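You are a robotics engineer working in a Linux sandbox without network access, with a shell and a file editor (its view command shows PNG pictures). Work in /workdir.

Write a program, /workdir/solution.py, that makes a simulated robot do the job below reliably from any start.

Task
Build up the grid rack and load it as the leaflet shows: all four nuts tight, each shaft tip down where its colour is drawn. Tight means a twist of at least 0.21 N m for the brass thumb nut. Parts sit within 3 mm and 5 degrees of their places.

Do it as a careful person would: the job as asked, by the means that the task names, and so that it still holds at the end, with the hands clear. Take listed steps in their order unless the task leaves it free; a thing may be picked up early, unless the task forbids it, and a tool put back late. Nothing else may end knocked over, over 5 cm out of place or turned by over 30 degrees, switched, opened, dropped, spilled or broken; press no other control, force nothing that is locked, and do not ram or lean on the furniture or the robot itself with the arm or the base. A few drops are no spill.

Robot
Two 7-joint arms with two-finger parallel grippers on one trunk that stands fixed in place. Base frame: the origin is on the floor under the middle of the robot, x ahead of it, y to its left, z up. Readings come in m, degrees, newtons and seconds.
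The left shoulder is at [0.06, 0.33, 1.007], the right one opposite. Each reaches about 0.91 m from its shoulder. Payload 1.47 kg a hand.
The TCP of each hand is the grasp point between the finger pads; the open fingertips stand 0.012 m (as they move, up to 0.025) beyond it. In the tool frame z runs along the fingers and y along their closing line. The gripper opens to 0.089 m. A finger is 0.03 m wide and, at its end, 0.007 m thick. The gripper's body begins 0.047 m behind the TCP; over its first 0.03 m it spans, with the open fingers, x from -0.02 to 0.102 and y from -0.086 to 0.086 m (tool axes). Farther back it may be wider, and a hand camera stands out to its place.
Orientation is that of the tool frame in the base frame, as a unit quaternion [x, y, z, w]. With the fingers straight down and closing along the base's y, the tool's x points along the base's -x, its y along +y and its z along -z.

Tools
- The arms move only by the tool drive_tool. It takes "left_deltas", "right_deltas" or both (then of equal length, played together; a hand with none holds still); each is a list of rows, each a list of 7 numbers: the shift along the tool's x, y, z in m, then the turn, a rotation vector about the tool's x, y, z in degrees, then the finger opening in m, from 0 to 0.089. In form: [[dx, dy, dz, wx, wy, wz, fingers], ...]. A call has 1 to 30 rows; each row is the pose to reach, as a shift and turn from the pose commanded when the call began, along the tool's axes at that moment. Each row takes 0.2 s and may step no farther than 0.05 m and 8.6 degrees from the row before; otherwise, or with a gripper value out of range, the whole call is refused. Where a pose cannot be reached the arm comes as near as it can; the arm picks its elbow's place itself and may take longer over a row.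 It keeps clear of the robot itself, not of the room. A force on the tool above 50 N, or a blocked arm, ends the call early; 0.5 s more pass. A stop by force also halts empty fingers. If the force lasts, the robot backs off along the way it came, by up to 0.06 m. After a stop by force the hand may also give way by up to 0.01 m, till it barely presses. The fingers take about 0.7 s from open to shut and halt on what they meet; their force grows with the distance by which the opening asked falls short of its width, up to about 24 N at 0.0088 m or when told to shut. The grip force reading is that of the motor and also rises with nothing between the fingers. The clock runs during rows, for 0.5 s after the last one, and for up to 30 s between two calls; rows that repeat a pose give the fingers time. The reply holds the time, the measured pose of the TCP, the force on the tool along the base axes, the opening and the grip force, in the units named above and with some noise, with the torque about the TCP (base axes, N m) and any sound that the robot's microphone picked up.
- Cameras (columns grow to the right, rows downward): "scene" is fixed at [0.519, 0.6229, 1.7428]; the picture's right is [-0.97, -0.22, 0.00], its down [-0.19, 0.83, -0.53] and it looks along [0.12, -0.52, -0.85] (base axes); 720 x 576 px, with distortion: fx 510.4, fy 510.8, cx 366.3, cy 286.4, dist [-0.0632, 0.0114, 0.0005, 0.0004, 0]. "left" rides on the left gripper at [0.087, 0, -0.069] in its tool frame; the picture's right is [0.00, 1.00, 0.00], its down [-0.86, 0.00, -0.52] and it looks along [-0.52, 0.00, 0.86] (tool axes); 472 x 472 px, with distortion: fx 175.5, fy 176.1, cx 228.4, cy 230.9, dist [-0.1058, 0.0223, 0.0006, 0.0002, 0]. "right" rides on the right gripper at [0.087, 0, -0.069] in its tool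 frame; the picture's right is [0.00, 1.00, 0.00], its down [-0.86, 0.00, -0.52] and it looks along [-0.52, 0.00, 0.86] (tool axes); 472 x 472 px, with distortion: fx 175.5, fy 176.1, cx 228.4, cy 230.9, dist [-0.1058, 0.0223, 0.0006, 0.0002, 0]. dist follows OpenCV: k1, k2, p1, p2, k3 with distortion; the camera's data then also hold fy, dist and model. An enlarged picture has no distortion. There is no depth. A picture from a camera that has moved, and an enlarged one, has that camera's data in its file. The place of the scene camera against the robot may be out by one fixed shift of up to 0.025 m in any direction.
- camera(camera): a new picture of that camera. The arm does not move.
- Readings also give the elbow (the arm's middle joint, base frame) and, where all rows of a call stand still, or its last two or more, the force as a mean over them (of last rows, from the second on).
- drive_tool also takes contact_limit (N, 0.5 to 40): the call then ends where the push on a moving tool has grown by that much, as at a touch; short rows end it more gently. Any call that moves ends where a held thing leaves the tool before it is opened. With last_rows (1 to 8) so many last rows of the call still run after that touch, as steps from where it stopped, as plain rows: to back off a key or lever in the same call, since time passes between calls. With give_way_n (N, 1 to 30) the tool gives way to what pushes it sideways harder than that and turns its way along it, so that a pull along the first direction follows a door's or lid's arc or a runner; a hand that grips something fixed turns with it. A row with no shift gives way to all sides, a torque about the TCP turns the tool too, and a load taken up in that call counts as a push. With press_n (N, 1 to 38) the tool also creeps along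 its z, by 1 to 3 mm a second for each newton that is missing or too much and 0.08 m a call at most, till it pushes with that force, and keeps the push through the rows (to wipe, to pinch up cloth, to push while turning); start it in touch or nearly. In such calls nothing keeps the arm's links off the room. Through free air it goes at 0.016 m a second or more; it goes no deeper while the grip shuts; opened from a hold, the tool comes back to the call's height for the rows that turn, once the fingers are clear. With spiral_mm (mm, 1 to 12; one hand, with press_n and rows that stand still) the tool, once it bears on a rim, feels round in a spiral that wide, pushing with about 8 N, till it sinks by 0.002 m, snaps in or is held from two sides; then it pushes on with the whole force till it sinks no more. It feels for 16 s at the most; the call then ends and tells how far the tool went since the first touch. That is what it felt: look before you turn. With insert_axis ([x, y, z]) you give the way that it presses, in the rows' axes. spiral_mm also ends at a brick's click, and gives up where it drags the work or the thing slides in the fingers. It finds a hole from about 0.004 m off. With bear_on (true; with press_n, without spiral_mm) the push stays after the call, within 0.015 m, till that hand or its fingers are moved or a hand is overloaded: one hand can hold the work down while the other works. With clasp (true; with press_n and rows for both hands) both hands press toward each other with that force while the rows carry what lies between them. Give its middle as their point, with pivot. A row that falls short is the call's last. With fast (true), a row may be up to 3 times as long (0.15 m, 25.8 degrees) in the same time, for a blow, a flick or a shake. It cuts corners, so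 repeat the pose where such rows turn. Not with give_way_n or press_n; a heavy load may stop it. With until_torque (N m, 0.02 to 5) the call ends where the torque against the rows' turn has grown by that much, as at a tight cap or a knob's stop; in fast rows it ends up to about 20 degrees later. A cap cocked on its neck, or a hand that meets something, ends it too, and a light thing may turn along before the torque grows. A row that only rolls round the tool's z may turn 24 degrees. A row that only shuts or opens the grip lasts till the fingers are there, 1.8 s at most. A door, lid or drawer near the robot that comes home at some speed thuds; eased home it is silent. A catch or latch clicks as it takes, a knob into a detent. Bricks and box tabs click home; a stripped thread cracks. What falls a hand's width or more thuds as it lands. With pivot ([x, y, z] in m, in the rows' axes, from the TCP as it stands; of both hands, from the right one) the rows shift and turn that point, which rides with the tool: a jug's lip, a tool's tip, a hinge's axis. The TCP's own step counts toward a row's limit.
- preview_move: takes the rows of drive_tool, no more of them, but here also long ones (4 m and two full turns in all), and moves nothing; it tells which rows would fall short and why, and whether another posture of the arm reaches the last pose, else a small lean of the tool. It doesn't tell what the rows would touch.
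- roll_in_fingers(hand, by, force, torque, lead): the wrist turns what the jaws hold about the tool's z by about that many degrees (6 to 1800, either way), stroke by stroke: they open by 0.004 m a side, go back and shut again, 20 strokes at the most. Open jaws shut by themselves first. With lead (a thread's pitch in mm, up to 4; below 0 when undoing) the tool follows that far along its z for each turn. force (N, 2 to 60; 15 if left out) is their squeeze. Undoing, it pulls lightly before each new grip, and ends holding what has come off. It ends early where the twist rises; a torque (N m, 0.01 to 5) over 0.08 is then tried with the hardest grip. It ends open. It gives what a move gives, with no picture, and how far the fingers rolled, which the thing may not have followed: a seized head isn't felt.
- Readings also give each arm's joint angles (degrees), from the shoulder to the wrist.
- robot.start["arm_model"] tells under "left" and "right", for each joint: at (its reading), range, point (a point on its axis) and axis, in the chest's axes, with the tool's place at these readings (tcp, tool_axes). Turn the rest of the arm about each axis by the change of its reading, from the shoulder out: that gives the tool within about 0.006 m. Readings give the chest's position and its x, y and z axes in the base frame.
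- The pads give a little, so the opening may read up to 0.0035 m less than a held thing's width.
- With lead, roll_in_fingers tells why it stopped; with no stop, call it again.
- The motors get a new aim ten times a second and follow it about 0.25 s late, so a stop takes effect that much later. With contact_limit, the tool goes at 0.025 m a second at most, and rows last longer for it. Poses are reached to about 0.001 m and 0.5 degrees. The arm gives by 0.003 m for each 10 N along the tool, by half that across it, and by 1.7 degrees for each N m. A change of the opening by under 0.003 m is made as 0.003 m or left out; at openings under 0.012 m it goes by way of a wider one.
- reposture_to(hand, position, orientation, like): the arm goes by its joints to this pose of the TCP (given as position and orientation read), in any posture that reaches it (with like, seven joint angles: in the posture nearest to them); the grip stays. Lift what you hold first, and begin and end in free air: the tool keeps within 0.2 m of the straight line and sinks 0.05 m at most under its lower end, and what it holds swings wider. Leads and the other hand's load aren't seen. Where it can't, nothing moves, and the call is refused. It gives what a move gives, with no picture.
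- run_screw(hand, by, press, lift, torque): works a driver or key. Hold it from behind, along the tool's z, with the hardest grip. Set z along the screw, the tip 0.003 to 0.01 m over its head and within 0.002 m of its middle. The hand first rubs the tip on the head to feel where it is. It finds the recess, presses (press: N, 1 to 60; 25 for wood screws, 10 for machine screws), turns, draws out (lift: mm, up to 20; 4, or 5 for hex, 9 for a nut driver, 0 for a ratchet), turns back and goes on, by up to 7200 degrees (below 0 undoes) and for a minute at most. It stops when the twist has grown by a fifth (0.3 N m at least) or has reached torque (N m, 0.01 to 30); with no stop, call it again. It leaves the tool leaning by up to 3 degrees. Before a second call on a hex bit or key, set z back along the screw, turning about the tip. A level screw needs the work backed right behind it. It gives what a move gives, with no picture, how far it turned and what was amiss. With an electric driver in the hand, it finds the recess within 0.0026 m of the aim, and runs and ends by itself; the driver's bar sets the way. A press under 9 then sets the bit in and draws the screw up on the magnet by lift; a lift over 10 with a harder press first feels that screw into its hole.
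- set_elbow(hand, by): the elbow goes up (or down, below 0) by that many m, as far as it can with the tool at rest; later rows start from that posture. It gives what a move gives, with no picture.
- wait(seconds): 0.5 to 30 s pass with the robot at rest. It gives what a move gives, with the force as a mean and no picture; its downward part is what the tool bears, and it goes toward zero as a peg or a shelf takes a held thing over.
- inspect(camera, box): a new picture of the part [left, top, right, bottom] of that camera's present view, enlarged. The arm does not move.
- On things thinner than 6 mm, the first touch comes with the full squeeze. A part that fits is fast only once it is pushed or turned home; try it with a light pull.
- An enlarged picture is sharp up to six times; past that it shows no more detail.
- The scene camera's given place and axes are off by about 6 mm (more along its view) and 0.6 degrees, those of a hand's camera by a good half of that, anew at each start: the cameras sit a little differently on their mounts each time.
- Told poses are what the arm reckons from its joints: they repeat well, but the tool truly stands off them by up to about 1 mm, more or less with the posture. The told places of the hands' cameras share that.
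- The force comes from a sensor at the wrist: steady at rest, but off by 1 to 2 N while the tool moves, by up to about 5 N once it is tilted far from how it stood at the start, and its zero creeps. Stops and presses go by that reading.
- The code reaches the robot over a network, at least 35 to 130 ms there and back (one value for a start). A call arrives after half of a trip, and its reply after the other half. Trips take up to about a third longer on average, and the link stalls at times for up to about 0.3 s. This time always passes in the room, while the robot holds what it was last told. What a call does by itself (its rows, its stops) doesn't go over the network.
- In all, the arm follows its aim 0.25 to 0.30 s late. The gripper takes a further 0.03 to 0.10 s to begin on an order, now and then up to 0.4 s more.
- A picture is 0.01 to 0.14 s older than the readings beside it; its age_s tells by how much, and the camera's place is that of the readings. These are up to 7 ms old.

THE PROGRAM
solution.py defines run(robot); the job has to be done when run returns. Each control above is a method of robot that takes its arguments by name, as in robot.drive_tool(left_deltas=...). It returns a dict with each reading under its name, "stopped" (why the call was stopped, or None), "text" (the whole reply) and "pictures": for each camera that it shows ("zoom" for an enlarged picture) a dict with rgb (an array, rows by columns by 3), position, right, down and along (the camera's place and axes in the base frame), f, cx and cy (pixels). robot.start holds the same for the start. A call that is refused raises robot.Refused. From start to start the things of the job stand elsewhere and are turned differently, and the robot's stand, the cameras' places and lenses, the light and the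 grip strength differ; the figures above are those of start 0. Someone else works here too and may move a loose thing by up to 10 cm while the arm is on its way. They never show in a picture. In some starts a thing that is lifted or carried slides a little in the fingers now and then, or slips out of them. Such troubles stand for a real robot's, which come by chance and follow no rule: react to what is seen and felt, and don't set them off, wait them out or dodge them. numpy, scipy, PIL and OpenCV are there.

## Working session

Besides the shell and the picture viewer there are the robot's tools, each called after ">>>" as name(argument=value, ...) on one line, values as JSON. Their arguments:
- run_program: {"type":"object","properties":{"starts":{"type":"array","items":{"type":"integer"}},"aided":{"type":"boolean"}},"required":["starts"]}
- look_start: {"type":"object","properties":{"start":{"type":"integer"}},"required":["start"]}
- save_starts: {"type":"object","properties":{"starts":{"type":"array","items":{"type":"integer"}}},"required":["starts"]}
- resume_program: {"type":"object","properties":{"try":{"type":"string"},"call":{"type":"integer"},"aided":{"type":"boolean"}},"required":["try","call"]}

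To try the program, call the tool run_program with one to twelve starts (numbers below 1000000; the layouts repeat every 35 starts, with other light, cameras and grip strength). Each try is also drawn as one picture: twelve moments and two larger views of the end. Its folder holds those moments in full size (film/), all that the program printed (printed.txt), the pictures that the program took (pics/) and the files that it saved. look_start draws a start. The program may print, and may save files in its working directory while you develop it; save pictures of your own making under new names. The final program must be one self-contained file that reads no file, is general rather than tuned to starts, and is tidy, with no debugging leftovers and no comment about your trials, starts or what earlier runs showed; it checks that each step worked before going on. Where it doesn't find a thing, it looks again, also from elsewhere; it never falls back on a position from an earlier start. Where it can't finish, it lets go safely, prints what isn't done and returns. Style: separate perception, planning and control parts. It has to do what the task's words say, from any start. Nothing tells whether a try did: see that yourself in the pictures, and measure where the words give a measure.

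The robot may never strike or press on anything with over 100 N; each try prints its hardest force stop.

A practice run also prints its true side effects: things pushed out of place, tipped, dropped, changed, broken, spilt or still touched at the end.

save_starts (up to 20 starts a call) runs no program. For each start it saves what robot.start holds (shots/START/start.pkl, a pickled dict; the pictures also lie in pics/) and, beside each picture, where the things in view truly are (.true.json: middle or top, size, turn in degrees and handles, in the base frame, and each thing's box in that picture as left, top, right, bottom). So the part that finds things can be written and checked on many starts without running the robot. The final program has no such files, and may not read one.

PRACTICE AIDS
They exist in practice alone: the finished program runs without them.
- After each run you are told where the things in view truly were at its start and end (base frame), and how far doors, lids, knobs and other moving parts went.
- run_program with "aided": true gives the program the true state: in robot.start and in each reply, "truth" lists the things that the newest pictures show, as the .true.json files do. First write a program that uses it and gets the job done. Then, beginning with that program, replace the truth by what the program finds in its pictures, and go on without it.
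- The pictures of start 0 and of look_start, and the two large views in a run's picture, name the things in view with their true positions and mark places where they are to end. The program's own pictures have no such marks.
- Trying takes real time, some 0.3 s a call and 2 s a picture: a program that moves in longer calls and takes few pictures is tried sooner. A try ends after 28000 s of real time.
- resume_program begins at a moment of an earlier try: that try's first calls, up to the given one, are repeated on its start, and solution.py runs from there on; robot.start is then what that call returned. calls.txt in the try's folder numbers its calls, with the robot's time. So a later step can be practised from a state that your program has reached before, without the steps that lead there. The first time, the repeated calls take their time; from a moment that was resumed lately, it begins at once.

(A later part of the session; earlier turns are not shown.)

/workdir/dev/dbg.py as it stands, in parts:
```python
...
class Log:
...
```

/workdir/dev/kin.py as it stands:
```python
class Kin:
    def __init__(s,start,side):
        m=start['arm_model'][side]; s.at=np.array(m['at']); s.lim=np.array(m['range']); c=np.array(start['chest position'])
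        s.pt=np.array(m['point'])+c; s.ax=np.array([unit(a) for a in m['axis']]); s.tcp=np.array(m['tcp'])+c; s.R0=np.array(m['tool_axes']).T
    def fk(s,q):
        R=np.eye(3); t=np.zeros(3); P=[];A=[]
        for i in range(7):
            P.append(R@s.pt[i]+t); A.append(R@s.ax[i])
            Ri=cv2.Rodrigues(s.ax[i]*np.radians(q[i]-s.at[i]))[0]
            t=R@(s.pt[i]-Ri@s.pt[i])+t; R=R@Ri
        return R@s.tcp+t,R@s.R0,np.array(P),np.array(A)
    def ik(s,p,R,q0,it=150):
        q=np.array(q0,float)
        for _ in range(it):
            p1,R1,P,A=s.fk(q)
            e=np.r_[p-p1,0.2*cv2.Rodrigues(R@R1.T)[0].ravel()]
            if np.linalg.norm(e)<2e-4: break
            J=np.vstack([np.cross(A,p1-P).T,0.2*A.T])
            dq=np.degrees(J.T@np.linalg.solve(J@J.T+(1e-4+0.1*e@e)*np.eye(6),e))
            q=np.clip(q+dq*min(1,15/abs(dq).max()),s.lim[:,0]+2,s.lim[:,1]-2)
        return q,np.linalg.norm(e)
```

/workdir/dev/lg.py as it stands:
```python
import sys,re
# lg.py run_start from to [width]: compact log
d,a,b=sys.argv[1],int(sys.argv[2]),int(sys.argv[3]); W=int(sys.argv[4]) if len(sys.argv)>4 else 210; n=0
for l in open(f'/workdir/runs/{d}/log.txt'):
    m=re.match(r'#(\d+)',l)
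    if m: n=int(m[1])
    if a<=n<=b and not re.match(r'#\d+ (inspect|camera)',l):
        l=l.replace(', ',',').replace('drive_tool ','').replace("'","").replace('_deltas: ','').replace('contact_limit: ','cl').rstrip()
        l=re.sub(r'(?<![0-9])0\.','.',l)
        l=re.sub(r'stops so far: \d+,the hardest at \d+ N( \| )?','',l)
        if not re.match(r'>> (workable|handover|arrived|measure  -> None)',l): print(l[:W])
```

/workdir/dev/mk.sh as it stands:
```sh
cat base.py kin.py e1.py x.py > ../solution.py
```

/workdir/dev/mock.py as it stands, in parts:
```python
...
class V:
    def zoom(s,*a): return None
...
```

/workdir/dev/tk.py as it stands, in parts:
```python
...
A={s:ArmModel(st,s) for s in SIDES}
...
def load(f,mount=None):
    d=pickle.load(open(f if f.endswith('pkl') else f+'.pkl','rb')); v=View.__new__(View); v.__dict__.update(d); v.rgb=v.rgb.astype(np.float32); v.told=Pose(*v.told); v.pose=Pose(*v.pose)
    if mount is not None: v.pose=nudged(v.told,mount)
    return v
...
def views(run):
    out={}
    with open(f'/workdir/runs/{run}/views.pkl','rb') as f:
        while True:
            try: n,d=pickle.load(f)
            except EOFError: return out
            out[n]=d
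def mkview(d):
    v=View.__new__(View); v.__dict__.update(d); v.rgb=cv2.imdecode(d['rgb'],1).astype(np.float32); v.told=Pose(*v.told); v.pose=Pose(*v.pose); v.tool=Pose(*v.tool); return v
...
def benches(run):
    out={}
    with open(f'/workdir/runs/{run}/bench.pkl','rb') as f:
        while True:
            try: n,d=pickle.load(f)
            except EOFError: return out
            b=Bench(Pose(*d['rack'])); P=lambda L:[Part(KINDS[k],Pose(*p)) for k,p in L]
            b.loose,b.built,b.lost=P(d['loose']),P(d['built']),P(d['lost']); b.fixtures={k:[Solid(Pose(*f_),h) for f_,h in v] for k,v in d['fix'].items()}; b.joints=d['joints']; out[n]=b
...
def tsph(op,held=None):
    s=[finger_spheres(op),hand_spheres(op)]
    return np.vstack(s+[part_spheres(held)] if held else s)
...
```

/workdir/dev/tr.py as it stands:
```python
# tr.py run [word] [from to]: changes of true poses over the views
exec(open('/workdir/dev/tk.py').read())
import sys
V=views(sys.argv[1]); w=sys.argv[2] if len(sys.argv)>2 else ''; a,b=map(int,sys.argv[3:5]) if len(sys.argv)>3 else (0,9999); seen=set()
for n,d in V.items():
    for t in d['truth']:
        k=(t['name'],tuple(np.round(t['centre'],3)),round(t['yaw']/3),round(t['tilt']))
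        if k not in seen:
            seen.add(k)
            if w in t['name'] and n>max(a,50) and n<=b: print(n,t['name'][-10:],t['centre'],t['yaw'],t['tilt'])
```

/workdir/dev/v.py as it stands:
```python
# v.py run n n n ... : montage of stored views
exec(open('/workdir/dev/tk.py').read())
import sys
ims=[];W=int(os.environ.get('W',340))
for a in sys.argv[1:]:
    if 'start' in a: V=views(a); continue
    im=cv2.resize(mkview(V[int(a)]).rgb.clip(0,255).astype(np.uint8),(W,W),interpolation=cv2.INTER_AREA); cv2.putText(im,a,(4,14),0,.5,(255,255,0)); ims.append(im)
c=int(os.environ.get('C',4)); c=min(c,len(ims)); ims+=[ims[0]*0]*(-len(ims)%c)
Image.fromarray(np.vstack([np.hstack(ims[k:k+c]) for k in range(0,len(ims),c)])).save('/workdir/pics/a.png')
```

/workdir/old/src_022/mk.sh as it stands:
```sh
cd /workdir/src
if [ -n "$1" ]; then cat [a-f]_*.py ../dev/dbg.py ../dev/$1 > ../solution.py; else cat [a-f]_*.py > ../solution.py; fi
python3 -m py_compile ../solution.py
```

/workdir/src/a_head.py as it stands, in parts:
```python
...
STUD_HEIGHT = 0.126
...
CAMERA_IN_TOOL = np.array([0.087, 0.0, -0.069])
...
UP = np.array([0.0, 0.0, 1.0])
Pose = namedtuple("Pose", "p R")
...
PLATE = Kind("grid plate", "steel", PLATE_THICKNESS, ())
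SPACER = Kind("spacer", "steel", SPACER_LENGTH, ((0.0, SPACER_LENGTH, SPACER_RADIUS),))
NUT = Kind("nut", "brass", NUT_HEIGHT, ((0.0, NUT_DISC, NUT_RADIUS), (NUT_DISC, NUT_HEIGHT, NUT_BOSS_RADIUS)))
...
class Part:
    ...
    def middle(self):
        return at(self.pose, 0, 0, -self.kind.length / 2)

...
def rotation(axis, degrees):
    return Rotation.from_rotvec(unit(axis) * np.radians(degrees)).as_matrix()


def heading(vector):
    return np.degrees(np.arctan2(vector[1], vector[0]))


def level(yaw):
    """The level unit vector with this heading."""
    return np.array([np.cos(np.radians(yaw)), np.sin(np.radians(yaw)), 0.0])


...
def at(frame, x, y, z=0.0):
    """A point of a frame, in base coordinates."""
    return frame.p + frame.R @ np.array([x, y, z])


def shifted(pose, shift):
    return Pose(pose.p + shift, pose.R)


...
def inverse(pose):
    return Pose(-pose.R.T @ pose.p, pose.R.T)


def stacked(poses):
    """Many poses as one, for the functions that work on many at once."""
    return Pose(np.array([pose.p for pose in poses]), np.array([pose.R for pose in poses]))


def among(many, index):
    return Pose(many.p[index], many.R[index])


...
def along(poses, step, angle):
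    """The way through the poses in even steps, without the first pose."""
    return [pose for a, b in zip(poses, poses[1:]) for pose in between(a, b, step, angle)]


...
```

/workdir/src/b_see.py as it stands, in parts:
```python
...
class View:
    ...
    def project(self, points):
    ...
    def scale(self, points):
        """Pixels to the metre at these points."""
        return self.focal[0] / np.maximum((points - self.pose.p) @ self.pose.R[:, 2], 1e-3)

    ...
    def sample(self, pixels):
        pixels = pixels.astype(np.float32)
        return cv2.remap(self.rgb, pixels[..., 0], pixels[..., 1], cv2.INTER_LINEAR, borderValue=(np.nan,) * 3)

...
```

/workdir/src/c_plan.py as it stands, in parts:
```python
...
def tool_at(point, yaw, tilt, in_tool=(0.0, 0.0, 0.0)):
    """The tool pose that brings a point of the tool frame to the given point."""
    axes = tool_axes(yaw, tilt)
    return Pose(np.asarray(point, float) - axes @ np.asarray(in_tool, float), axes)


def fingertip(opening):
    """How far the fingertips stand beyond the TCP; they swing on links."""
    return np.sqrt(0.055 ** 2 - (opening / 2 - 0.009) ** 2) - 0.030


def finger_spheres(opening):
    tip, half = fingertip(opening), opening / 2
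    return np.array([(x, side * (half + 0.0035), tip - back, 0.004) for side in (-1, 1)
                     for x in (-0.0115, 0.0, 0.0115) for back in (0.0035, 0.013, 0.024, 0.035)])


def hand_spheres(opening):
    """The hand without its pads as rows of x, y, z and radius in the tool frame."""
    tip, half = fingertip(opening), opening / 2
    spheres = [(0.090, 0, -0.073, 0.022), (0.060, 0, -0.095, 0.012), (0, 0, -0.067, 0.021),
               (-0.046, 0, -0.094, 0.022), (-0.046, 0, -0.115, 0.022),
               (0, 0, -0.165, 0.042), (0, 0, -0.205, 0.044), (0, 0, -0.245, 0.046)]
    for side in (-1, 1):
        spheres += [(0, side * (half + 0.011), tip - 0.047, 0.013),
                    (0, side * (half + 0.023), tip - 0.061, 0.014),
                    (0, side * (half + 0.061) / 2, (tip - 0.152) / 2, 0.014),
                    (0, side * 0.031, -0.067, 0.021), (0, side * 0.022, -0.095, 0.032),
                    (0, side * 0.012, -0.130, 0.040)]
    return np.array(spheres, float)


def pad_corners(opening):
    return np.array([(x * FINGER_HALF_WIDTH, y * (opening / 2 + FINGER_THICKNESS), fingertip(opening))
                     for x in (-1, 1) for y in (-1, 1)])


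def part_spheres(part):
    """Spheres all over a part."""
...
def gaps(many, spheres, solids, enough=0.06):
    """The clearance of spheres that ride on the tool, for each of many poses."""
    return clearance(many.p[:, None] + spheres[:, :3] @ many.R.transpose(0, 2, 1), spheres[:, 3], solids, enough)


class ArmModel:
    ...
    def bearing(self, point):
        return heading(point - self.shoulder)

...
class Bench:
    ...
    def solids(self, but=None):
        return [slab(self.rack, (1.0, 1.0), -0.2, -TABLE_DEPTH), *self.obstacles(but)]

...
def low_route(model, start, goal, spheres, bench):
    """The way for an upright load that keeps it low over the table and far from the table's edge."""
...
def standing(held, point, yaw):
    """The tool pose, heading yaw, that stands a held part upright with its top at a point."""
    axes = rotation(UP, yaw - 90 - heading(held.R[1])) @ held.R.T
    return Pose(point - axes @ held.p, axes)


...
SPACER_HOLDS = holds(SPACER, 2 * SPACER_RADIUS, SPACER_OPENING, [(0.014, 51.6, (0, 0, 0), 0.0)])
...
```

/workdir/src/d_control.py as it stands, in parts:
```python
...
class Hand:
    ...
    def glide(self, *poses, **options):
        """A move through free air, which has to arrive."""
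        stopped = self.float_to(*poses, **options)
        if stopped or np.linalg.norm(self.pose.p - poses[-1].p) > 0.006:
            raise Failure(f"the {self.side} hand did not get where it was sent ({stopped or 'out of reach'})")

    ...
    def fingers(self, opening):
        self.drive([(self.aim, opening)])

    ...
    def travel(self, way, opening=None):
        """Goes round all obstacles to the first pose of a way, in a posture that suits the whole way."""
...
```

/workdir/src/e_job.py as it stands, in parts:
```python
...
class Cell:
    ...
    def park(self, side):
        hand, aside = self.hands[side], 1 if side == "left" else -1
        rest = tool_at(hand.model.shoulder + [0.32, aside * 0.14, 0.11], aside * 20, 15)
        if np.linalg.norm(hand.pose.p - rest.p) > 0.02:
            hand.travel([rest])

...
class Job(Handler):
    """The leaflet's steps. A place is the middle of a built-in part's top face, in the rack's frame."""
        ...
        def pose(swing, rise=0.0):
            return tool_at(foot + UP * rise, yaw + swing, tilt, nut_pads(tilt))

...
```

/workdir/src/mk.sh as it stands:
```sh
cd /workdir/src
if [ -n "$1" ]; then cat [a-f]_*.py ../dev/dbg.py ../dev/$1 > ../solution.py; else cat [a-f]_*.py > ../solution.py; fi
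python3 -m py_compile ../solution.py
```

```bash
cd /workdir && cat > dev/r5.py <<'EOF'
exec(open('/workdir/dev/tk.py').read())
B=benches('023_start8'); b=B[min(k for k in B if k>=77)]; m=A['left']
held=Part(SPACER,inverse(among(SPACER_HOLDS.poses,0))); sp=tsph(.0228,held)
start=tool_at([.5831,.2567,.8793],0,51.6); stud=b.at(.074,.119,STUD_HEIGHT); over=standing(held.pose,stud+UP*.111,m.bearing(stud)); goal=shifted(over,UP*.012-level(m.bearing(stud))*.03)
R=low_route(m,start,goal,sp,b); W=along(R,.016,5)
for k,p in enumerate(W[10:24],11):
    g=[(gaps(stacked([p]),s,b.solids())[0]*1e3).round() for s in (finger_spheres(.0228),hand_spheres(.0228),part_spheres(held))]
    print(k,p.p,round(heading(p.R[:,0])),g)
print([ (p.kind.name,p.middle.round(3)) for p in b.loose if p.kind in(PLATE,NUT)])
EOF
python3 dev/r5.py; grep -n "^77" runs/023_start8/calls.txt | cut -c1-300; ls runs/023_start8/film | head -3;  python3 dev/tr.py 023_start8 '' 50 90
```

```text
11 [0.6181 0.1724 0.8616] -6 [np.float64(48.0), np.float64(55.0), np.float64(15.0)]
12 [0.6256 0.1649 0.8616] -7 [np.float64(40.0), np.float64(45.0), np.float64(11.0)]
13 [0.6331 0.1574 0.8616] -8 [np.float64(33.0), np.float64(34.0), np.float64(12.0)]
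14 [0.6481 0.1574 0.8616] -8 [np.float64(35.0), np.float64(25.0), np.float64(10.0)]
15 [0.6631 0.1574 0.8627] -9 [np.float64(37.0), np.float64(16.0), np.float64(11.0)]
16 [0.6781 0.1574 0.8644] -10 [np.float64(40.0), np.float64(12.0), np.float64(12.0)]
17 [0.6931 0.1574 0.8644] -11 [np.float64(47.0), np.float64(14.0), np.float64(12.0)]
18 [0.7081 0.1574 0.8644] -12 [np.float64(56.0), np.float64(14.0), np.float64(12.0)]
19 [0.7231 0.1574 0.8691] -13 [np.float64(57.0), np.float64(19.0), np.float64(16.0)]
20 [0.7306 0.1499 0.877 ] -13 [np.float64(47.0), np.float64(19.0), np.float64(21.0)]
21 [0.7381 0.1424 0.8849] -14 [np.float64(36.0), np.float64(22.0), np.float64(24.0)]
22 [0.7431 0.1374 0.8989] -15 [np.float64(29.0), np.float64(31.0), np.float64(31.0)]
23 [0.7481 0.1324 0.913 ] -15 [np.float64(23.0), np.float64(41.0), np.float64(42.0)]
24 [0.7531 0.1274 0.927 ] -16 [np.float64(22.0), np.float64(46.0), np.float64(36.0)]
[('nut', array([0.547, 0.109, 0.748])), ('nut', array([ 0.796, -0.249,  0.748])), ('nut', array([ 0.561, -0.172,  0.748])), ('nut', array([ 0.589, -0.117,  0.748])), ('grid plate', array([0.731, 0.31 , 0.763]))]
77:77 142.6 s drive_tool
00_0s.png
01_34s.png
02_84s.png
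59 all spacer [0.768, -0.123, 0.975] -122.0 1
69 all spacer [0.795, -0.139, 0.834] -123.0 0
79 all spacer [0.766, 0.108, 0.976] -107.0 0
88 all spacer [0.795, 0.099, 0.834] -107.0 0
```

```bash
cd /workdir && cat > dev/r6.py <<'EOF'
exec(open('/workdir/dev/tk.py').read())
def over(v,k=1):
    im=cv2.resize((255*(v.rgb.clip(0,255)/255)**.6).astype(np.uint8),None,fx=k,fy=k,interpolation=cv2.INTER_CUBIC)
    for b in v.blockers:
        d=(b[:3]-v.pose.p)@v.pose.R[:,2]
        if d>.03 and b[3]>.005 and b[3]<.041:
            p=v.project(b[:3])*k; cv2.circle(im,tuple(int(x) for x in p),int(b[3]*v.scale(b[:3])*k),(0,255,0),1)
    return im
V=views('023_start9'); n=[k for k,d in V.items() if d['args'] and d['args'][1]==.11]; print(n)
V5=views('023_start5')
Image.fromarray(np.hstack([over(mkview(V[n[0]])),over(mkview(V5[475]))])).save('pics/a.png')
EOF
python3 dev/r6.py; ls runs/023_start8/film
```

```text
[609, 660, 703, 748, 804, 851]
00_0s.png
01_34s.png
02_84s.png
03_129s.png
04_197s.png
05_308s.png
06_429s.png
07_665s.png
08_784s.png
09_922s.png
10_1138s.png
11_1302s.png
```

View /workdir/pics/a.png

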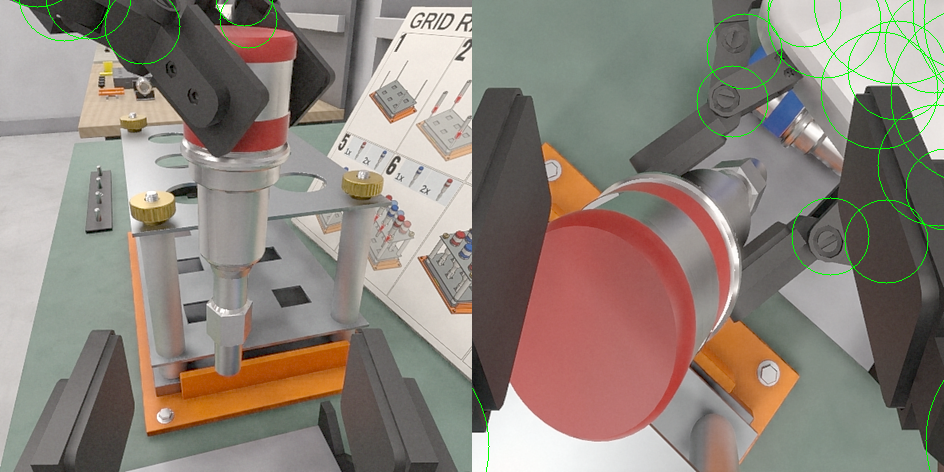

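```bash
cd /workdir && cat > dev/x8.py <<'EOF'
def run(robot):
    J=Job(Log(robot)); L,R=J.hands['left'],J.hands['right']
    def snap(name):
        v=J.eyes['left'].zoom(at(R.pose,0,0,-.06),.13)
        pickle.dump(dict(v.__dict__,told=tuple(v.told),pose=tuple(v.pose),other=tuple(R.pose),w=R.opening),open(name+'.pkl','wb'))
    J.bench.fixtures={}
    c=np.array([.55,-.03,1.0])
    J.park('left')
    P=tool_at(c,75,90)@1 if 0 else tool_at(c,60,90)
    R.travel([P],.089)
    lens=at(P,0,0,-.06)+UP*.26
    L.travel([tool_at(lens,-40,31,CAMERA_IN_TOOL)],.089)
    for k,w in enumerate((.089,.0226)):
        R.fingers(w); snap('top%d'%k)
    R.glide(Pose(P.p,P.R@rotation(UP,85)),angle=8); snap('side')
    R.glide(Pose(P.p,P.R@rotation(UP,170)),angle=8); snap('under')
EOF
sh src/mk.sh x8.py
```

```text
(no output)
```

>>> run_program(starts=[0], aided=true)

```text
start 0: the program ran to its end; ended at 27 s after 15 calls; force stops 0; side effects: none; picture: runs/024_start0/film.png
truly, at the start (base frame, m): grid plate middle [0.73, 0.41, 0.763], turned -90.0 degrees; tall spacer middle [0.582, 0.487, 0.799], turned -90.0 degrees; tall spacer middle [0.582, 0.422, 0.799], turned -90.0 degrees; tall spacer middle [0.582, 0.357, 0.799], turned -90.0 degrees; tall spacer middle [0.582, 0.292, 0.799], turned -90.0 degrees; red banded shaft middle [0.66, -0.14, 0.78], turned 0.0 degrees; blue banded shaft middle [0.66, -0.198, 0.78], turned 0.0 degrees; blue banded shaft middle [0.66, -0.256, 0.78], turned 0.0 degrees; red banded shaft middle [0.66, -0.314, 0.78], turned 0.0 degrees; blue banded shaft middle [0.66, -0.372, 0.78], turned 0.0 degrees; red banded shaft middle [0.66, -0.43, 0.78], turned 0.0 degrees; brass thumb nut middle [0.561, 0.2,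 0.747], turned 134.0 degrees; brass thumb nut middle [0.583, 0.147, 0.747], turned 173.0 degrees; brass thumb nut middle [0.55, -0.004, 0.747], turned -95.0 degrees; brass thumb nut middle [0.819, -0.169, 0.747], turned 11.0 degrees
truly, at the end (base frame, m): grid plate middle [0.73, 0.41, 0.763], turned -90.0 degrees; tall spacer middle [0.582, 0.487, 0.799], turned -90.0 degrees; tall spacer middle [0.582, 0.422, 0.799], turned -90.0 degrees; tall spacer middle [0.582, 0.357, 0.799], turned -90.0 degrees; tall spacer middle [0.582, 0.292, 0.799], turned -90.0 degrees; red banded shaft middle [0.66, -0.14, 0.78], turned 0.0 degrees; blue banded shaft middle [0.66, -0.198, 0.78], turned 0.0 degrees; blue banded shaft middle [0.66, -0.256, 0.78], turned 0.0 degrees; red banded shaft middle [0.66, -0.314, 0.78], turned 0.0 degrees; blue banded shaft middle [0.66, -0.372, 0.78], turned 0.0 degrees; red banded shaft middle [0.66, -0.43, 0.78], turned 0.0 degrees; brass thumb nut middle [0.561, 0.2, 0.747], turned 134.0 degrees; brass thumb nut middle [0.583, 0.147, 0.747], turned 173.0 degrees; brass thumb nut middle [0.55, -0.004, 0.747], turned -95.0 degrees; brass thumb nut middle [0.819, -0.169, 0.747], turned 11.0 degrees
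```

```bash
cd /workdir && cat > dev/r6.py <<'EOF'
exec(open('/workdir/dev/tk.py').read())
ims=[]
for name in 'top0','top1','side':
    v=load('runs/024_start0/'+name); o=Pose(*v.other); v.rgb=(255*(v.rgb/255)**.6).astype(np.float32)
    ax=0 if name=='side' else 1
    u,w=np.meshgrid(np.arange(-.11,.11,.0005),np.arange(-.2,.04,.0005)); P=np.zeros(u.shape+(3,)); P[...,ax]=u; P[...,2]=w
    im=np.nan_to_num(v.sample(v.project(o.p+P@o.R.T))).astype(np.uint8).copy()
    for b in np.vstack([hand_spheres(v.w),finger_spheres(v.w)]): cv2.circle(im,(int((b[ax]+.11)/.0005),int((b[2]+.2)/.0005)),int(b[3]/.0005),(0,255,0),1)
    im[::40,::8]=(255,0,0); im[::8,20::40]=(255,0,0); ims.append(im)
Image.fromarray(np.hstack(ims)).save('pics/a.png')
EOF
python3 dev/r6.py
```

```text
(no output)
```

View /workdir/pics/a.png

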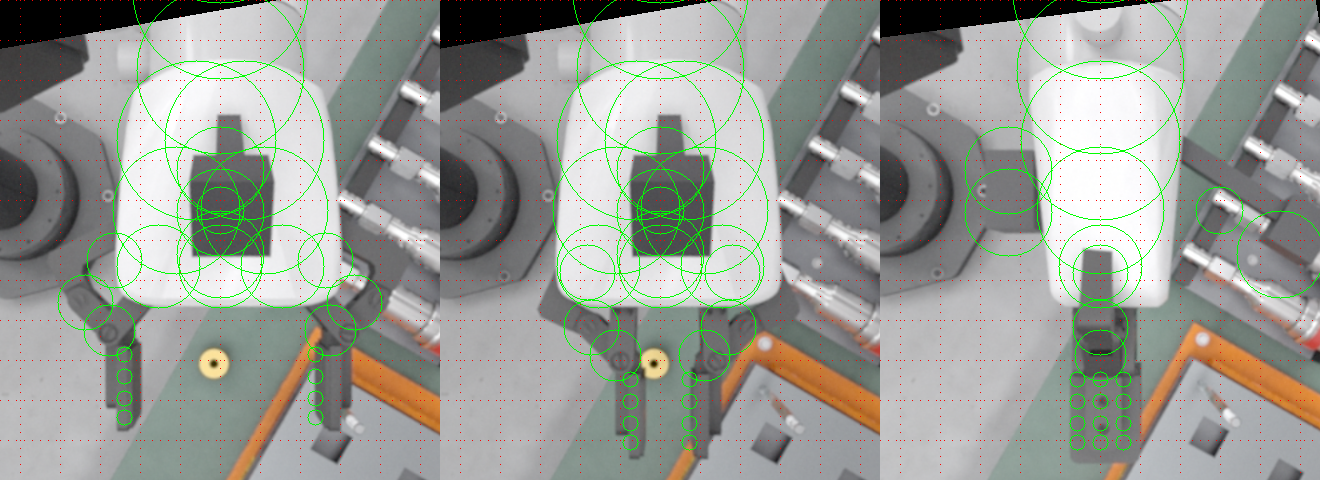

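```bash
cd /workdir && python3 - <<'EOF'
p='src/c_plan.py'; s=open(p).read()
old=s[s.index("def finger_spheres"):s.index("def pad_corners")]
new='''def finger_spheres(opening):
    tip, half = fingertip(opening), opening / 2
    pads = [(x, half + 0.0035, tip - back, 0.004) for x in (-0.0115, 0.0, 0.0115) for back in (0.0035, 0.013, 0.024, 0.035)]
    backs = [(0.0, half + 0.007, tip - back, 0.008) for back in (0.02, 0.032)]
    return np.vstack([np.array(pads + backs) * [1, side, 1, 1] for side in (-1, 1)])


def hand_spheres(opening):
    """The hand without its fingers as rows of x, y, z and radius in the tool frame."""
    tip, half = fingertip(opening), opening / 2
    middle = [(0.090, 0, -0.073, 0.022), (0.060, 0, -0.095, 0.012), (-0.046, 0, -0.094, 0.022), (-0.046, 0, -0.115, 0.022),
              (0, 0, -0.069, 0.023), (0, 0, -0.165, 0.042), (0, 0, -0.205, 0.044), (0, 0, -0.245, 0.046),
              (0, -0.044, -0.172, 0.011)]
    links = [(0, half + 0.011, tip - 0.047, 0.013), (0, half + 0.025, tip - 0.062, 0.013),
             (0, 0.051 + half / 2, -0.042 - 0.6 * half, 0.011)]
    housing = [(x, y, -0.059, 0.012) for x in (-0.011, 0.011) for y in (0.02, 0.04)]
    housing += [(0, 0.028, -0.082, 0.027), (0, 0.022, -0.104, 0.033), (0, 0.012, -0.130, 0.040)]
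    return np.vstack([middle, *(np.array(links + housing) * [1, side, 1, 1] for side in (-1, 1))])


'''
s=s.replace(old,new); open(p,'w').write(s)
s=open('dev/r6.py').read().replace("'top0','top1','side'","'top0','top1'").replace("np.arange(-.11,.11,.0005),np.arange(-.2,.04,.0005)","np.arange(-.1,.1,.0003),np.arange(-.11,.03,.0003)").replace("P[...,ax]=u; P[...,2]=w","P[...,ax]=u+.004; P[...,2]=w+.003").replace("(b[ax]+.11)/.0005","(b[ax]+.1)/.0003").replace("(b[2]+.2)/.0005","(b[2]+.11)/.0003").replace("b[3]/.0005","b[3]/.0003").replace("im[::40,::8]=(255,0,0); im[::8,20::40]=(255,0,0); ","")
open('dev/r6.py','w').write(s)
EOF
python3 dev/r6.py
```

```text
(no output)
```

View /workdir/pics/a.png

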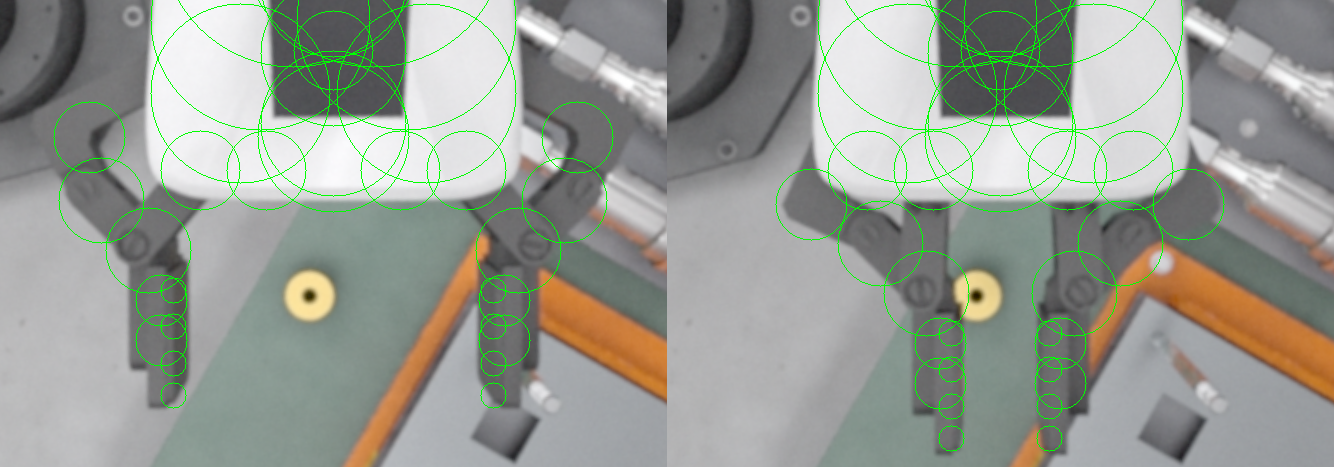

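```bash
cd /workdir && sed -i 's/(0, 0.051 + half \/ 2, -0.042 - 0.6 \* half, 0.011)/(0, 0.0495 + 0.65 * half, -0.041 - 0.72 * half, 0.011)/' src/c_plan.py && python3 dev/lg.py 023_start4 47 61 230 | grep -v "T thumb\|find_"; echo; python3 dev/lg.py 023_start18 46 120 170 | grep -v "find_\|^#.*reposture" | awk '/== drag/{k++} k<3' | cut -c1-200 | grep -v "g.[01] *$" ; python3 dev/tr.py 023_start18
```

```text
>> refit [nut[829.8,100.2,746.7] ax[.0,.0,1.0]] -> nut[830.5,102.7,746.7] ax[.0,.0,1.0] .0s
#49 t78 {left1} p[.7171,.1354,.9327] q[5,26,13,100,-12,24,8] F[-.3,-.1,-.1] T[.01,-.04,.0] w.0 g19.0
#50 t80 {left10} p[.8328,.0958,.8145] q[9,68,18,47,-22,42,-37] F[.0,-.1,-.2] T[.0,-.02,-.01] w.0 g19.5
#51 t82 {left5} p[.8324,.0964,.7951] q[9,70,18,47,-23,40,-36] F[.0,.2,-.5] T[-.02,-.03,-.02] w.0 g19.4
#52 t83 {left4} p[.8323,.0964,.794] q[9,70,18,46,-22,41,-36] F[-.1,.0,-.4] T[-.01,-.04,-.01] w.0 g19.6
#53 t85 {left4} p[.8327,.0956,.7953] q[9,70,18,46,-22,41,-36] F[-.1,-.3,-.3] T[.04,-.03,.01] w.0 g19.7
#54 t89 {left17,cl3.0} p[.8332,.096,.7825] q[9,71,17,46,-23,40,-36] F[.1,-.4,.3] T[.06,-.01,.01] w.0 g19.7 stopped in row 17 (left hand): CONTACT
#55 t91 {left7,cl12.0} p[.8434,.1138,.7825] q[8,74,18,41,-22,42,-39] F[.1,-.1,-.1] T[.02,.01,.0] w.0 g19.1
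#56 t92 {left4} p[.8443,.1134,.8124] q[8,71,18,41,-21,44,-39] F[.1,-.2,-.6] T[.02,-.02,.0] w.0 g19.3
== seek [nut [829.8,100.2,746.7]]
#57 t95 {left10} p[.7463,.1254,1.0338] q[8,36,14,64,-10,62,4] F[.1,.0,-.3] T[.01,.0,.0] w.0887 g.1
#59 t98 {left11} p[.679,.0007,.9784] q[45,37,-8,75,-42,60,90] F[.0,.0,.1] T[-.01,-.01,.01] w.0887 g.1
#61 t100 {left7} p[.6791,.0,1.0786] q[45,36,-8,60,-38,73,81] F[.0,.1,-.2] T[-.01,-.03,.0] w.0887 g.2

== free_nuts []
== rearrange [nut[828.9,129.8,747.0] ax[.0,.0,1.0]]
== drag [nut[828.9,129.8,747.0] ax[.0,.0,1.0]]
   T thumb nut [.83,.13,.748] yaw -48.0 tilt 3 [.739,.757]
   T thumb nut [.83,.13,.748] yaw -48.0 tilt 3 [.739,.757]
>> refit [nut[828.9,129.8,747.0] ax[.0,.0,1.0]] -> nut[830.6,129.7,747.0] ax[.0,.0,1.0] .0s
#51 t82 {left1} p[.7142,.1592,.9338] q[7,24,8,103,-7,24,5] F[.0,.8,.3] T[-.11,.03,-.06] w.0 g18.5
#52 t86 {left17} p[.8372,.1459,.811] q[-8,71,29,51,28,42,-12] F[-1.0,1.6,.5] T[-.09,-.07,.04] w.0 g18.4
#53 t88 {left5} p[.8371,.1456,.79] q[-8,74,29,50,28,41,-12] F[-1.4,1.4,.5] T[-.09,-.1,.08] w.0 g18.9
#54 t92 {left16,cl3.0} p[.8373,.1459,.7762] q[-7,76,29,48,28,41,-13] F[-1.7,1.7,3.2] T[-.13,-.08,.06] w.0 g18.9
#55 t96 {left24,cl12.0} p[.8427,.176,.7771] q[-9,77,28,45,27,45,-13] F[-1.2,1.5,.2] T[-.13,-.11,.06] w.0 g18.6 stopped in row 15 (left hand): CONTACT
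#56 t97 {left4} p[.8432,.1771,.8104] q[-10,73,28,47,27,46,-11] F[-1.5,1.4,.5] T[-.08,-.13,.09] w.0 g19.0
== seek [nut [828.9,129.8,747.0]]
#57 t98 {left1} p[.8443,.1779,.844] q[-10,70,28,47,27,48,-9] F[-1.5,1.1,.3] T[-.09,-.13,.11] w.0 g18.6
>> measure  -> nut[829.9,130.5,747.8] ax[.067,-.01,.998] 1.0s
>> examine  -> nut[829.9,130.5,747.8] ax[.067,-.01,.998] 1.4s
== rearrange [nut[829.9,130.5,747.8] ax[.067,-.01,.998]]
== drag [nut[829.9,130.5,747.8] ax[.067,-.01,.998]]
   T thumb nut [.829,.131,.748] yaw -52.0 tilt 3 [.739,.757]
   T thumb nut [.829,.131,.748] yaw -52.0 tilt 3 [.739,.757]
>> refit [nut[829.9,130.5,747.8] ax[.067,-.01,.998]] -> nut[830.1,130.4,747.8] ax[.067,-.01,.998] .0s
#69 t122 {left1} p[.7152,.1599,.9339] q[20,24,-6,103,6,24,-4] F[.1,.8,.4] T[-.09,.05,-.06] w.0 g18.7
#70 t126 {left17} p[.8363,.1465,.8108] q[-3,69,17,52,43,44,-16] F[-1.2,1.4,1.0] T[-.02,-.08,.07] w.0 g19.3
#71 t128 {left5} p[.8364,.147,.7915] q[-3,71,17,50,43,44,-17] F[-1.2,1.4,.6] T[-.06,-.09,.07] w.0 g18.6
#72 t129 {left4} p[.8368,.1461,.7908] q[-3,72,17,49,42,44,-17] F[-1.3,1.5,.7] T[-.06,-.09,.08] w.0 g19.2
#73 t131 {left4} p[.8369,.1466,.7916] q[-3,72,17,49,42,44,-17] F[-1.4,1.4,.8] T[-.04,-.09,.09] w.0 g18.5
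#74 t135 {left17,cl3.0} p[.8369,.1468,.7762] q[-2,74,17,48,42,44,-18] F[-1.9,1.6,3.2] T[-.12,-.09,.07] w.0 g18.3
#75 t140 {left24,cl12.0} p[.8489,.2149,.7787] q[-7,79,16,37,40,53,-17] F[-.6,-1.7,6.0] T[.21,-.02,.11] w.0 g18.4
#76 t142 {left4} p[.8483,.2155,.8081] q[-7,74,16,41,40,53,-16] F[-1.3,1.5,.6] T[-.08,-.09,.07] w.0 g18.9
== seek [nut [829.9,130.5,747.8]]
#77 t144 {left1} p[.848,.2156,.8384] q[-8,70,16,44,40,54,-15] F[-1.4,1.5,.9] T[-.05,-.08,.09] w.0 g18.8
#80 t151 {left11} p[.6817,.0257,.9794] q[59,38,-32,79,-26,55,84] F[1.0,.3,1.0] T[-.09,.19,.03] w.0884 g.2
>> measure  -> nut[829.5,135.2,747.5] ax[.06,.004,.998] .6s
>> examine  -> nut[829.5,135.2,747.5] ax[.06,.004,.998] 1.0s
== rearrange [nut[829.5,135.2,747.5] ax[.06,.004,.998]]
59 grid plate [0.724, 0.369, 0.763] -85.0 0
59  thumb nut [0.829, 0.131, 0.748] -52.0 3
79 grid plate [0.717, 0.375, 0.763] -77.0 0
79  thumb nut [0.829, 0.136, 0.748] -57.0 3
97 grid plate [0.714, 0.378, 0.763] -74.0 0
97  thumb nut [0.83, 0.142, 0.748] -58.0 3
```

```bash
cd /workdir && python3 dev/lg.py 023_start18 97 107 170 | grep -v "^#"; python3 dev/lg.py 023_start15 160 196 190 | grep -v "locate\|find_top"; python3 dev/tr.py 023_start15 plate;  python3 dev/v.py 023_start18 96 97 106 023_start15 $(grep  "inspect\|camera" runs/023_start15/log.txt | awk -F'[# ]' '$2>170 && $2<183 {print $2}' | tail -1)
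```

```text
>> measure  -> nut[830.5,141.8,746.8] ax[.061,.023,.998] 1.0s
>> examine  -> nut[830.5,141.8,746.8] ax[.061,.023,.998] 1.3s
== rearrange [nut[830.5,141.8,746.8] ax[.061,.023,.998]]
== drag [nut[830.5,141.8,746.8] ax[.061,.023,.998]]
   T thumb nut [.83,.142,.748] yaw -58.0 tilt 3 [.739,.757]
   T thumb nut [.83,.142,.748] yaw -58.0 tilt 3 [.739,.757]
>> refit [nut[830.5,141.8,746.8] ax[.061,.023,.998]] -> None .0s
!! drag the nut was not where it had been
== free_nuts []
== seek [nut [830.5,141.8,746.8]]
#160 t324 {left1} p[.6473,.2497,.8737] q[8,22,-1,137,-2,-31,2] F[.2,.0,.2] T[.0,.01,.01] w.0448 g.0
#161 t326 {left8} p[.648,.2493,.9339] q[7,12,0,138,-4,-22,3] F[.3,.0,.2] T[.0,.02,-.01] w.0445 g.0
   T ll spacer [.646,.248,.834] yaw -110.0 tilt 0 [.78,.887]
== install [grid plate [0 0 .109] method]
>> plate_pitch  -> 0 .0s
== pick [grid [730.5,460.4,763.1] ax[.011,.005,1.0] G(left P([730.6,461.1,767.5] z[-.009,-.264,-.965]) sp.0 m.0)]
#163 t330 {left9} p[.6471,.2492,1.0796] q[-31,-6,40,129,24,4,-19] F[.2,.0,-.1] T[-.02,-.01,-.01] w.0448 g.1
#164 t333 reposture_to {hand: left} p[.6528,.4557,1.0795] q[-27,37,18,48,4,100,-101] F[.0,.2,-.1] T[-.01,-.01,.0] w.0445 g.0
#165 t336 {left12} p[.7314,.4703,.8066] q[-24,62,16,51,1,73,-105] F[-.3,-.1,.3] T[.02,-.04,.01] w.0755 g.1
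>> refit [grid [730.5,460.4,763.1] ax[.011,.005,1.0]] -> grid [729.9,460.0,763.5] ax[-.001,-.005,1.0] .0s
#167 t337 {left4} p[.7291,.4715,.8065] q[-24,60,16,55,1,71,-105] F[-.1,.0,.2] T[.02,-.02,.01] w.0755 g.0
#168 t340 {left9,cl4.0} p[.7306,.4603,.7676] q[-24,62,16,56,1,67,-106] F[-.1,.2,.2] T[.0,-.01,.01] w.0755 g.1
#169 t342 {left1} p[.7302,.4609,.7676] q[-23,62,16,56,0,67,-106] F[-.8,2.2,.1] T[.04,-.01,-.03] w.0515 g23.2
#170 t344 {left7} p[.731,.4602,.7921] q[-24,61,16,55,0,70,-105] F[-.1,.0,-8.9] T[.03,-.03,.01] w.0512 g21.5
>> fit_plate  -> P([730.4,458.3,787.3] z[-.004,.1,.995]) .0s
>> plate_pitch  -> 0 .0s
#172 t348 {left30} p[.7004,.4143,.973] q[-23,42,18,59,2,83,-99] F[.1,.0,.4] T[.03,.0,.0] w.0 g19.5 heard: thud | stopped in row 15 (left hand): the held thing left the tool; the commanded po
!! install the grid plate slipped out of the fingers
#173 t350 {left9} p[.6908,.4129,1.0329] q[-22,41,18,50,2,93,-97] F[-.1,-.1,.1] T[.02,-.01,.0] w.0 g19.4
== install [grid plate [0 0 .109] method]
== seek [grid plate [699.8,412.3,966.7]]
#174 t354 {left17} p[.6117,.401,1.0342] q[-17,0,10,112,0,48,0] F[-.1,-.1,.1] T[.02,-.03,.02] w.0888 g.1
>> find_plate  -> P([701.3,433.1,766.5] z[.029,.015,.999]) 1.0s
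>> examine  -> grid [701.2,433.0,765.0] ax[.029,.015,.999] 1.1s
>> plate_pitch  -> 0 .0s
== pick [grid [701.2,433.0,765.0] ax[.029,.015,.999] G(left P([701.3,433.6,768.2] z[-.021,-.273,-.962]) sp.0 m.0)]
#177 t360 {left17} p[.7029,.4441,.8063] q[-26,52,18,69,1,66,-103] F[-.2,-.1,.3] T[.02,-.03,.01] w.0755 g.0
>> refit [grid [701.2,433.0,765.0] ax[.029,.015,.999]] -> grid [700.8,432.5,763.5] ax[.0,-.002,1.0] .0s
#179 t362 {left4} p[.7003,.4436,.8055] q[-26,50,18,72,1,63,-104] F[-.2,-.1,.1] T[.02,-.03,.02] w.0755 g.1
#180 t363 {left4} p[.701,.4431,.8055] q[-26,50,18,73,1,62,-103] F[-.2,-.1,.2] T[.01,-.03,.01] w.0755 g.1
#181 t366 {left9,cl4.0} p[.7009,.4357,.7775] q[-26,52,18,74,0,59,-103] F[.2,.4,1.1] T[.01,.03,.0] w.076 g.5 stopped in row 9 (left hand): CONTACT
#182 t366 {left1} p[.7009,.4358,.7776] q[-26,52,18,74,0,59,-103] F[.1,.2,1.1] T[.01,.03,.0] w.0755 g.3
#183 t368 {left6} p[.7008,.4432,.8054] q[-26,50,18,73,1,62,-104] F[.0,.0,.1] T[.02,-.01,.01] w.0755 g.0
!! pick the fingers missed the grid plate
#184 t371 {left9} p[.7006,.4425,.8655] q[-27,46,19,70,1,69,-103] F[-.1,.0,.2] T[.02,-.02,.02] w.0755 g.0
== install [grid plate [0 0 .109] method]
== seek [grid plate [701.2,433.0,765.0]]
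#185 t375 {left18} p[.614,.4188,1.0337] q[-17,1,8,111,-1,48,1] F[-.2,-.2,.1] T[.03,-.03,.02] w.0888 g.0
>> find_plate  -> P([701.4,433.5,766.4] z[.024,.016,1.0]) 1.0s
>> examine  -> grid [701.4,433.4,764.9] ax[.024,.016,1.0] 1.1s
>> plate_pitch  -> 0 .0s
== pick [grid [701.4,433.4,764.9] ax[.024,.016,1.0] G(left P([701.5,434.0,768.1] z[-.017,-.274,-.962]) sp.0 m.0)]
#188 t381 {left18} p[.7025,.4447,.8064] q[-26,52,18,69,2,65,-104] F[-.2,-.1,.2] T[.03,-.03,.02] w.0755 g.0
>> refit [grid [701.4,433.4,764.9] ax[.024,.016,1.0]] -> grid [700.8,432.7,763.5] ax[-.001,-.002,1.0] .1s
#190 t382 {left4} p[.6997,.4432,.8053] q[-26,50,18,72,1,62,-104] F[.0,-.1,.1] T[.03,-.01,.02] w.0755 g.0
#191 t384 {left4} p[.7017,.4435,.8057] q[-26,50,18,73,1,62,-103] F[-.1,-.3,.2] T[.05,-.02,.02] w.0755 g.0
#192 t386 {left4} p[.7007,.4439,.8057] q[-27,50,18,73,1,62,-104] F[-.1,-.1,.3] T[.03,-.02,.0] w.0755 g.0
#193 t388 {left9,cl4.0} p[.7007,.4361,.7774] q[-26,52,18,74,1,59,-104] F[-.4,.3,1.4] T[.02,.04,-.01] w.076 g.5 stopped in row 9 (left hand): CONTACT
#194 t389 {left1} p[.7005,.4353,.7778] q[-26,52,18,74,1,58,-104] F[.0,.5,.8] T[.04,.01,-.02] w.0755 g.1
#195 t391 {left6} p[.6999,.4425,.8054] q[-26,50,18,73,1,62,-104] F[-.1,.0,.2] T[.01,-.03,.01] w.0755 g.0
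!! pick the fingers missed the grid plate
#196 t393 {left9} p[.7,.4427,.8655] q[-27,46,19,70,1,69,-103] F[-.2,-.1,.4] T[.04,-.03,.01] w.0755 g.1
== install [grid plate [0 0 .109] method]
== seek [grid plate [701.4,433.4,764.9]]
171 grid plate [0.731, 0.458, 0.786] -90.0 6
175 grid plate [0.701, 0.433, 0.763] -89.0 0Traceback (most recent call last):
  File "/workdir/dev/v.py", line 7, in <module>
    im=cv2.resize(mkview(V[int(a)]).rgb.clip(0,255).astype(np.uint8),(W,W),interpolation=cv2.INTER_AREA); cv2.putText(im,a,(4,14),0,.5,(255,255,0)); ims.append(im)
                         ~^^^^^^^^
KeyError: 96
```

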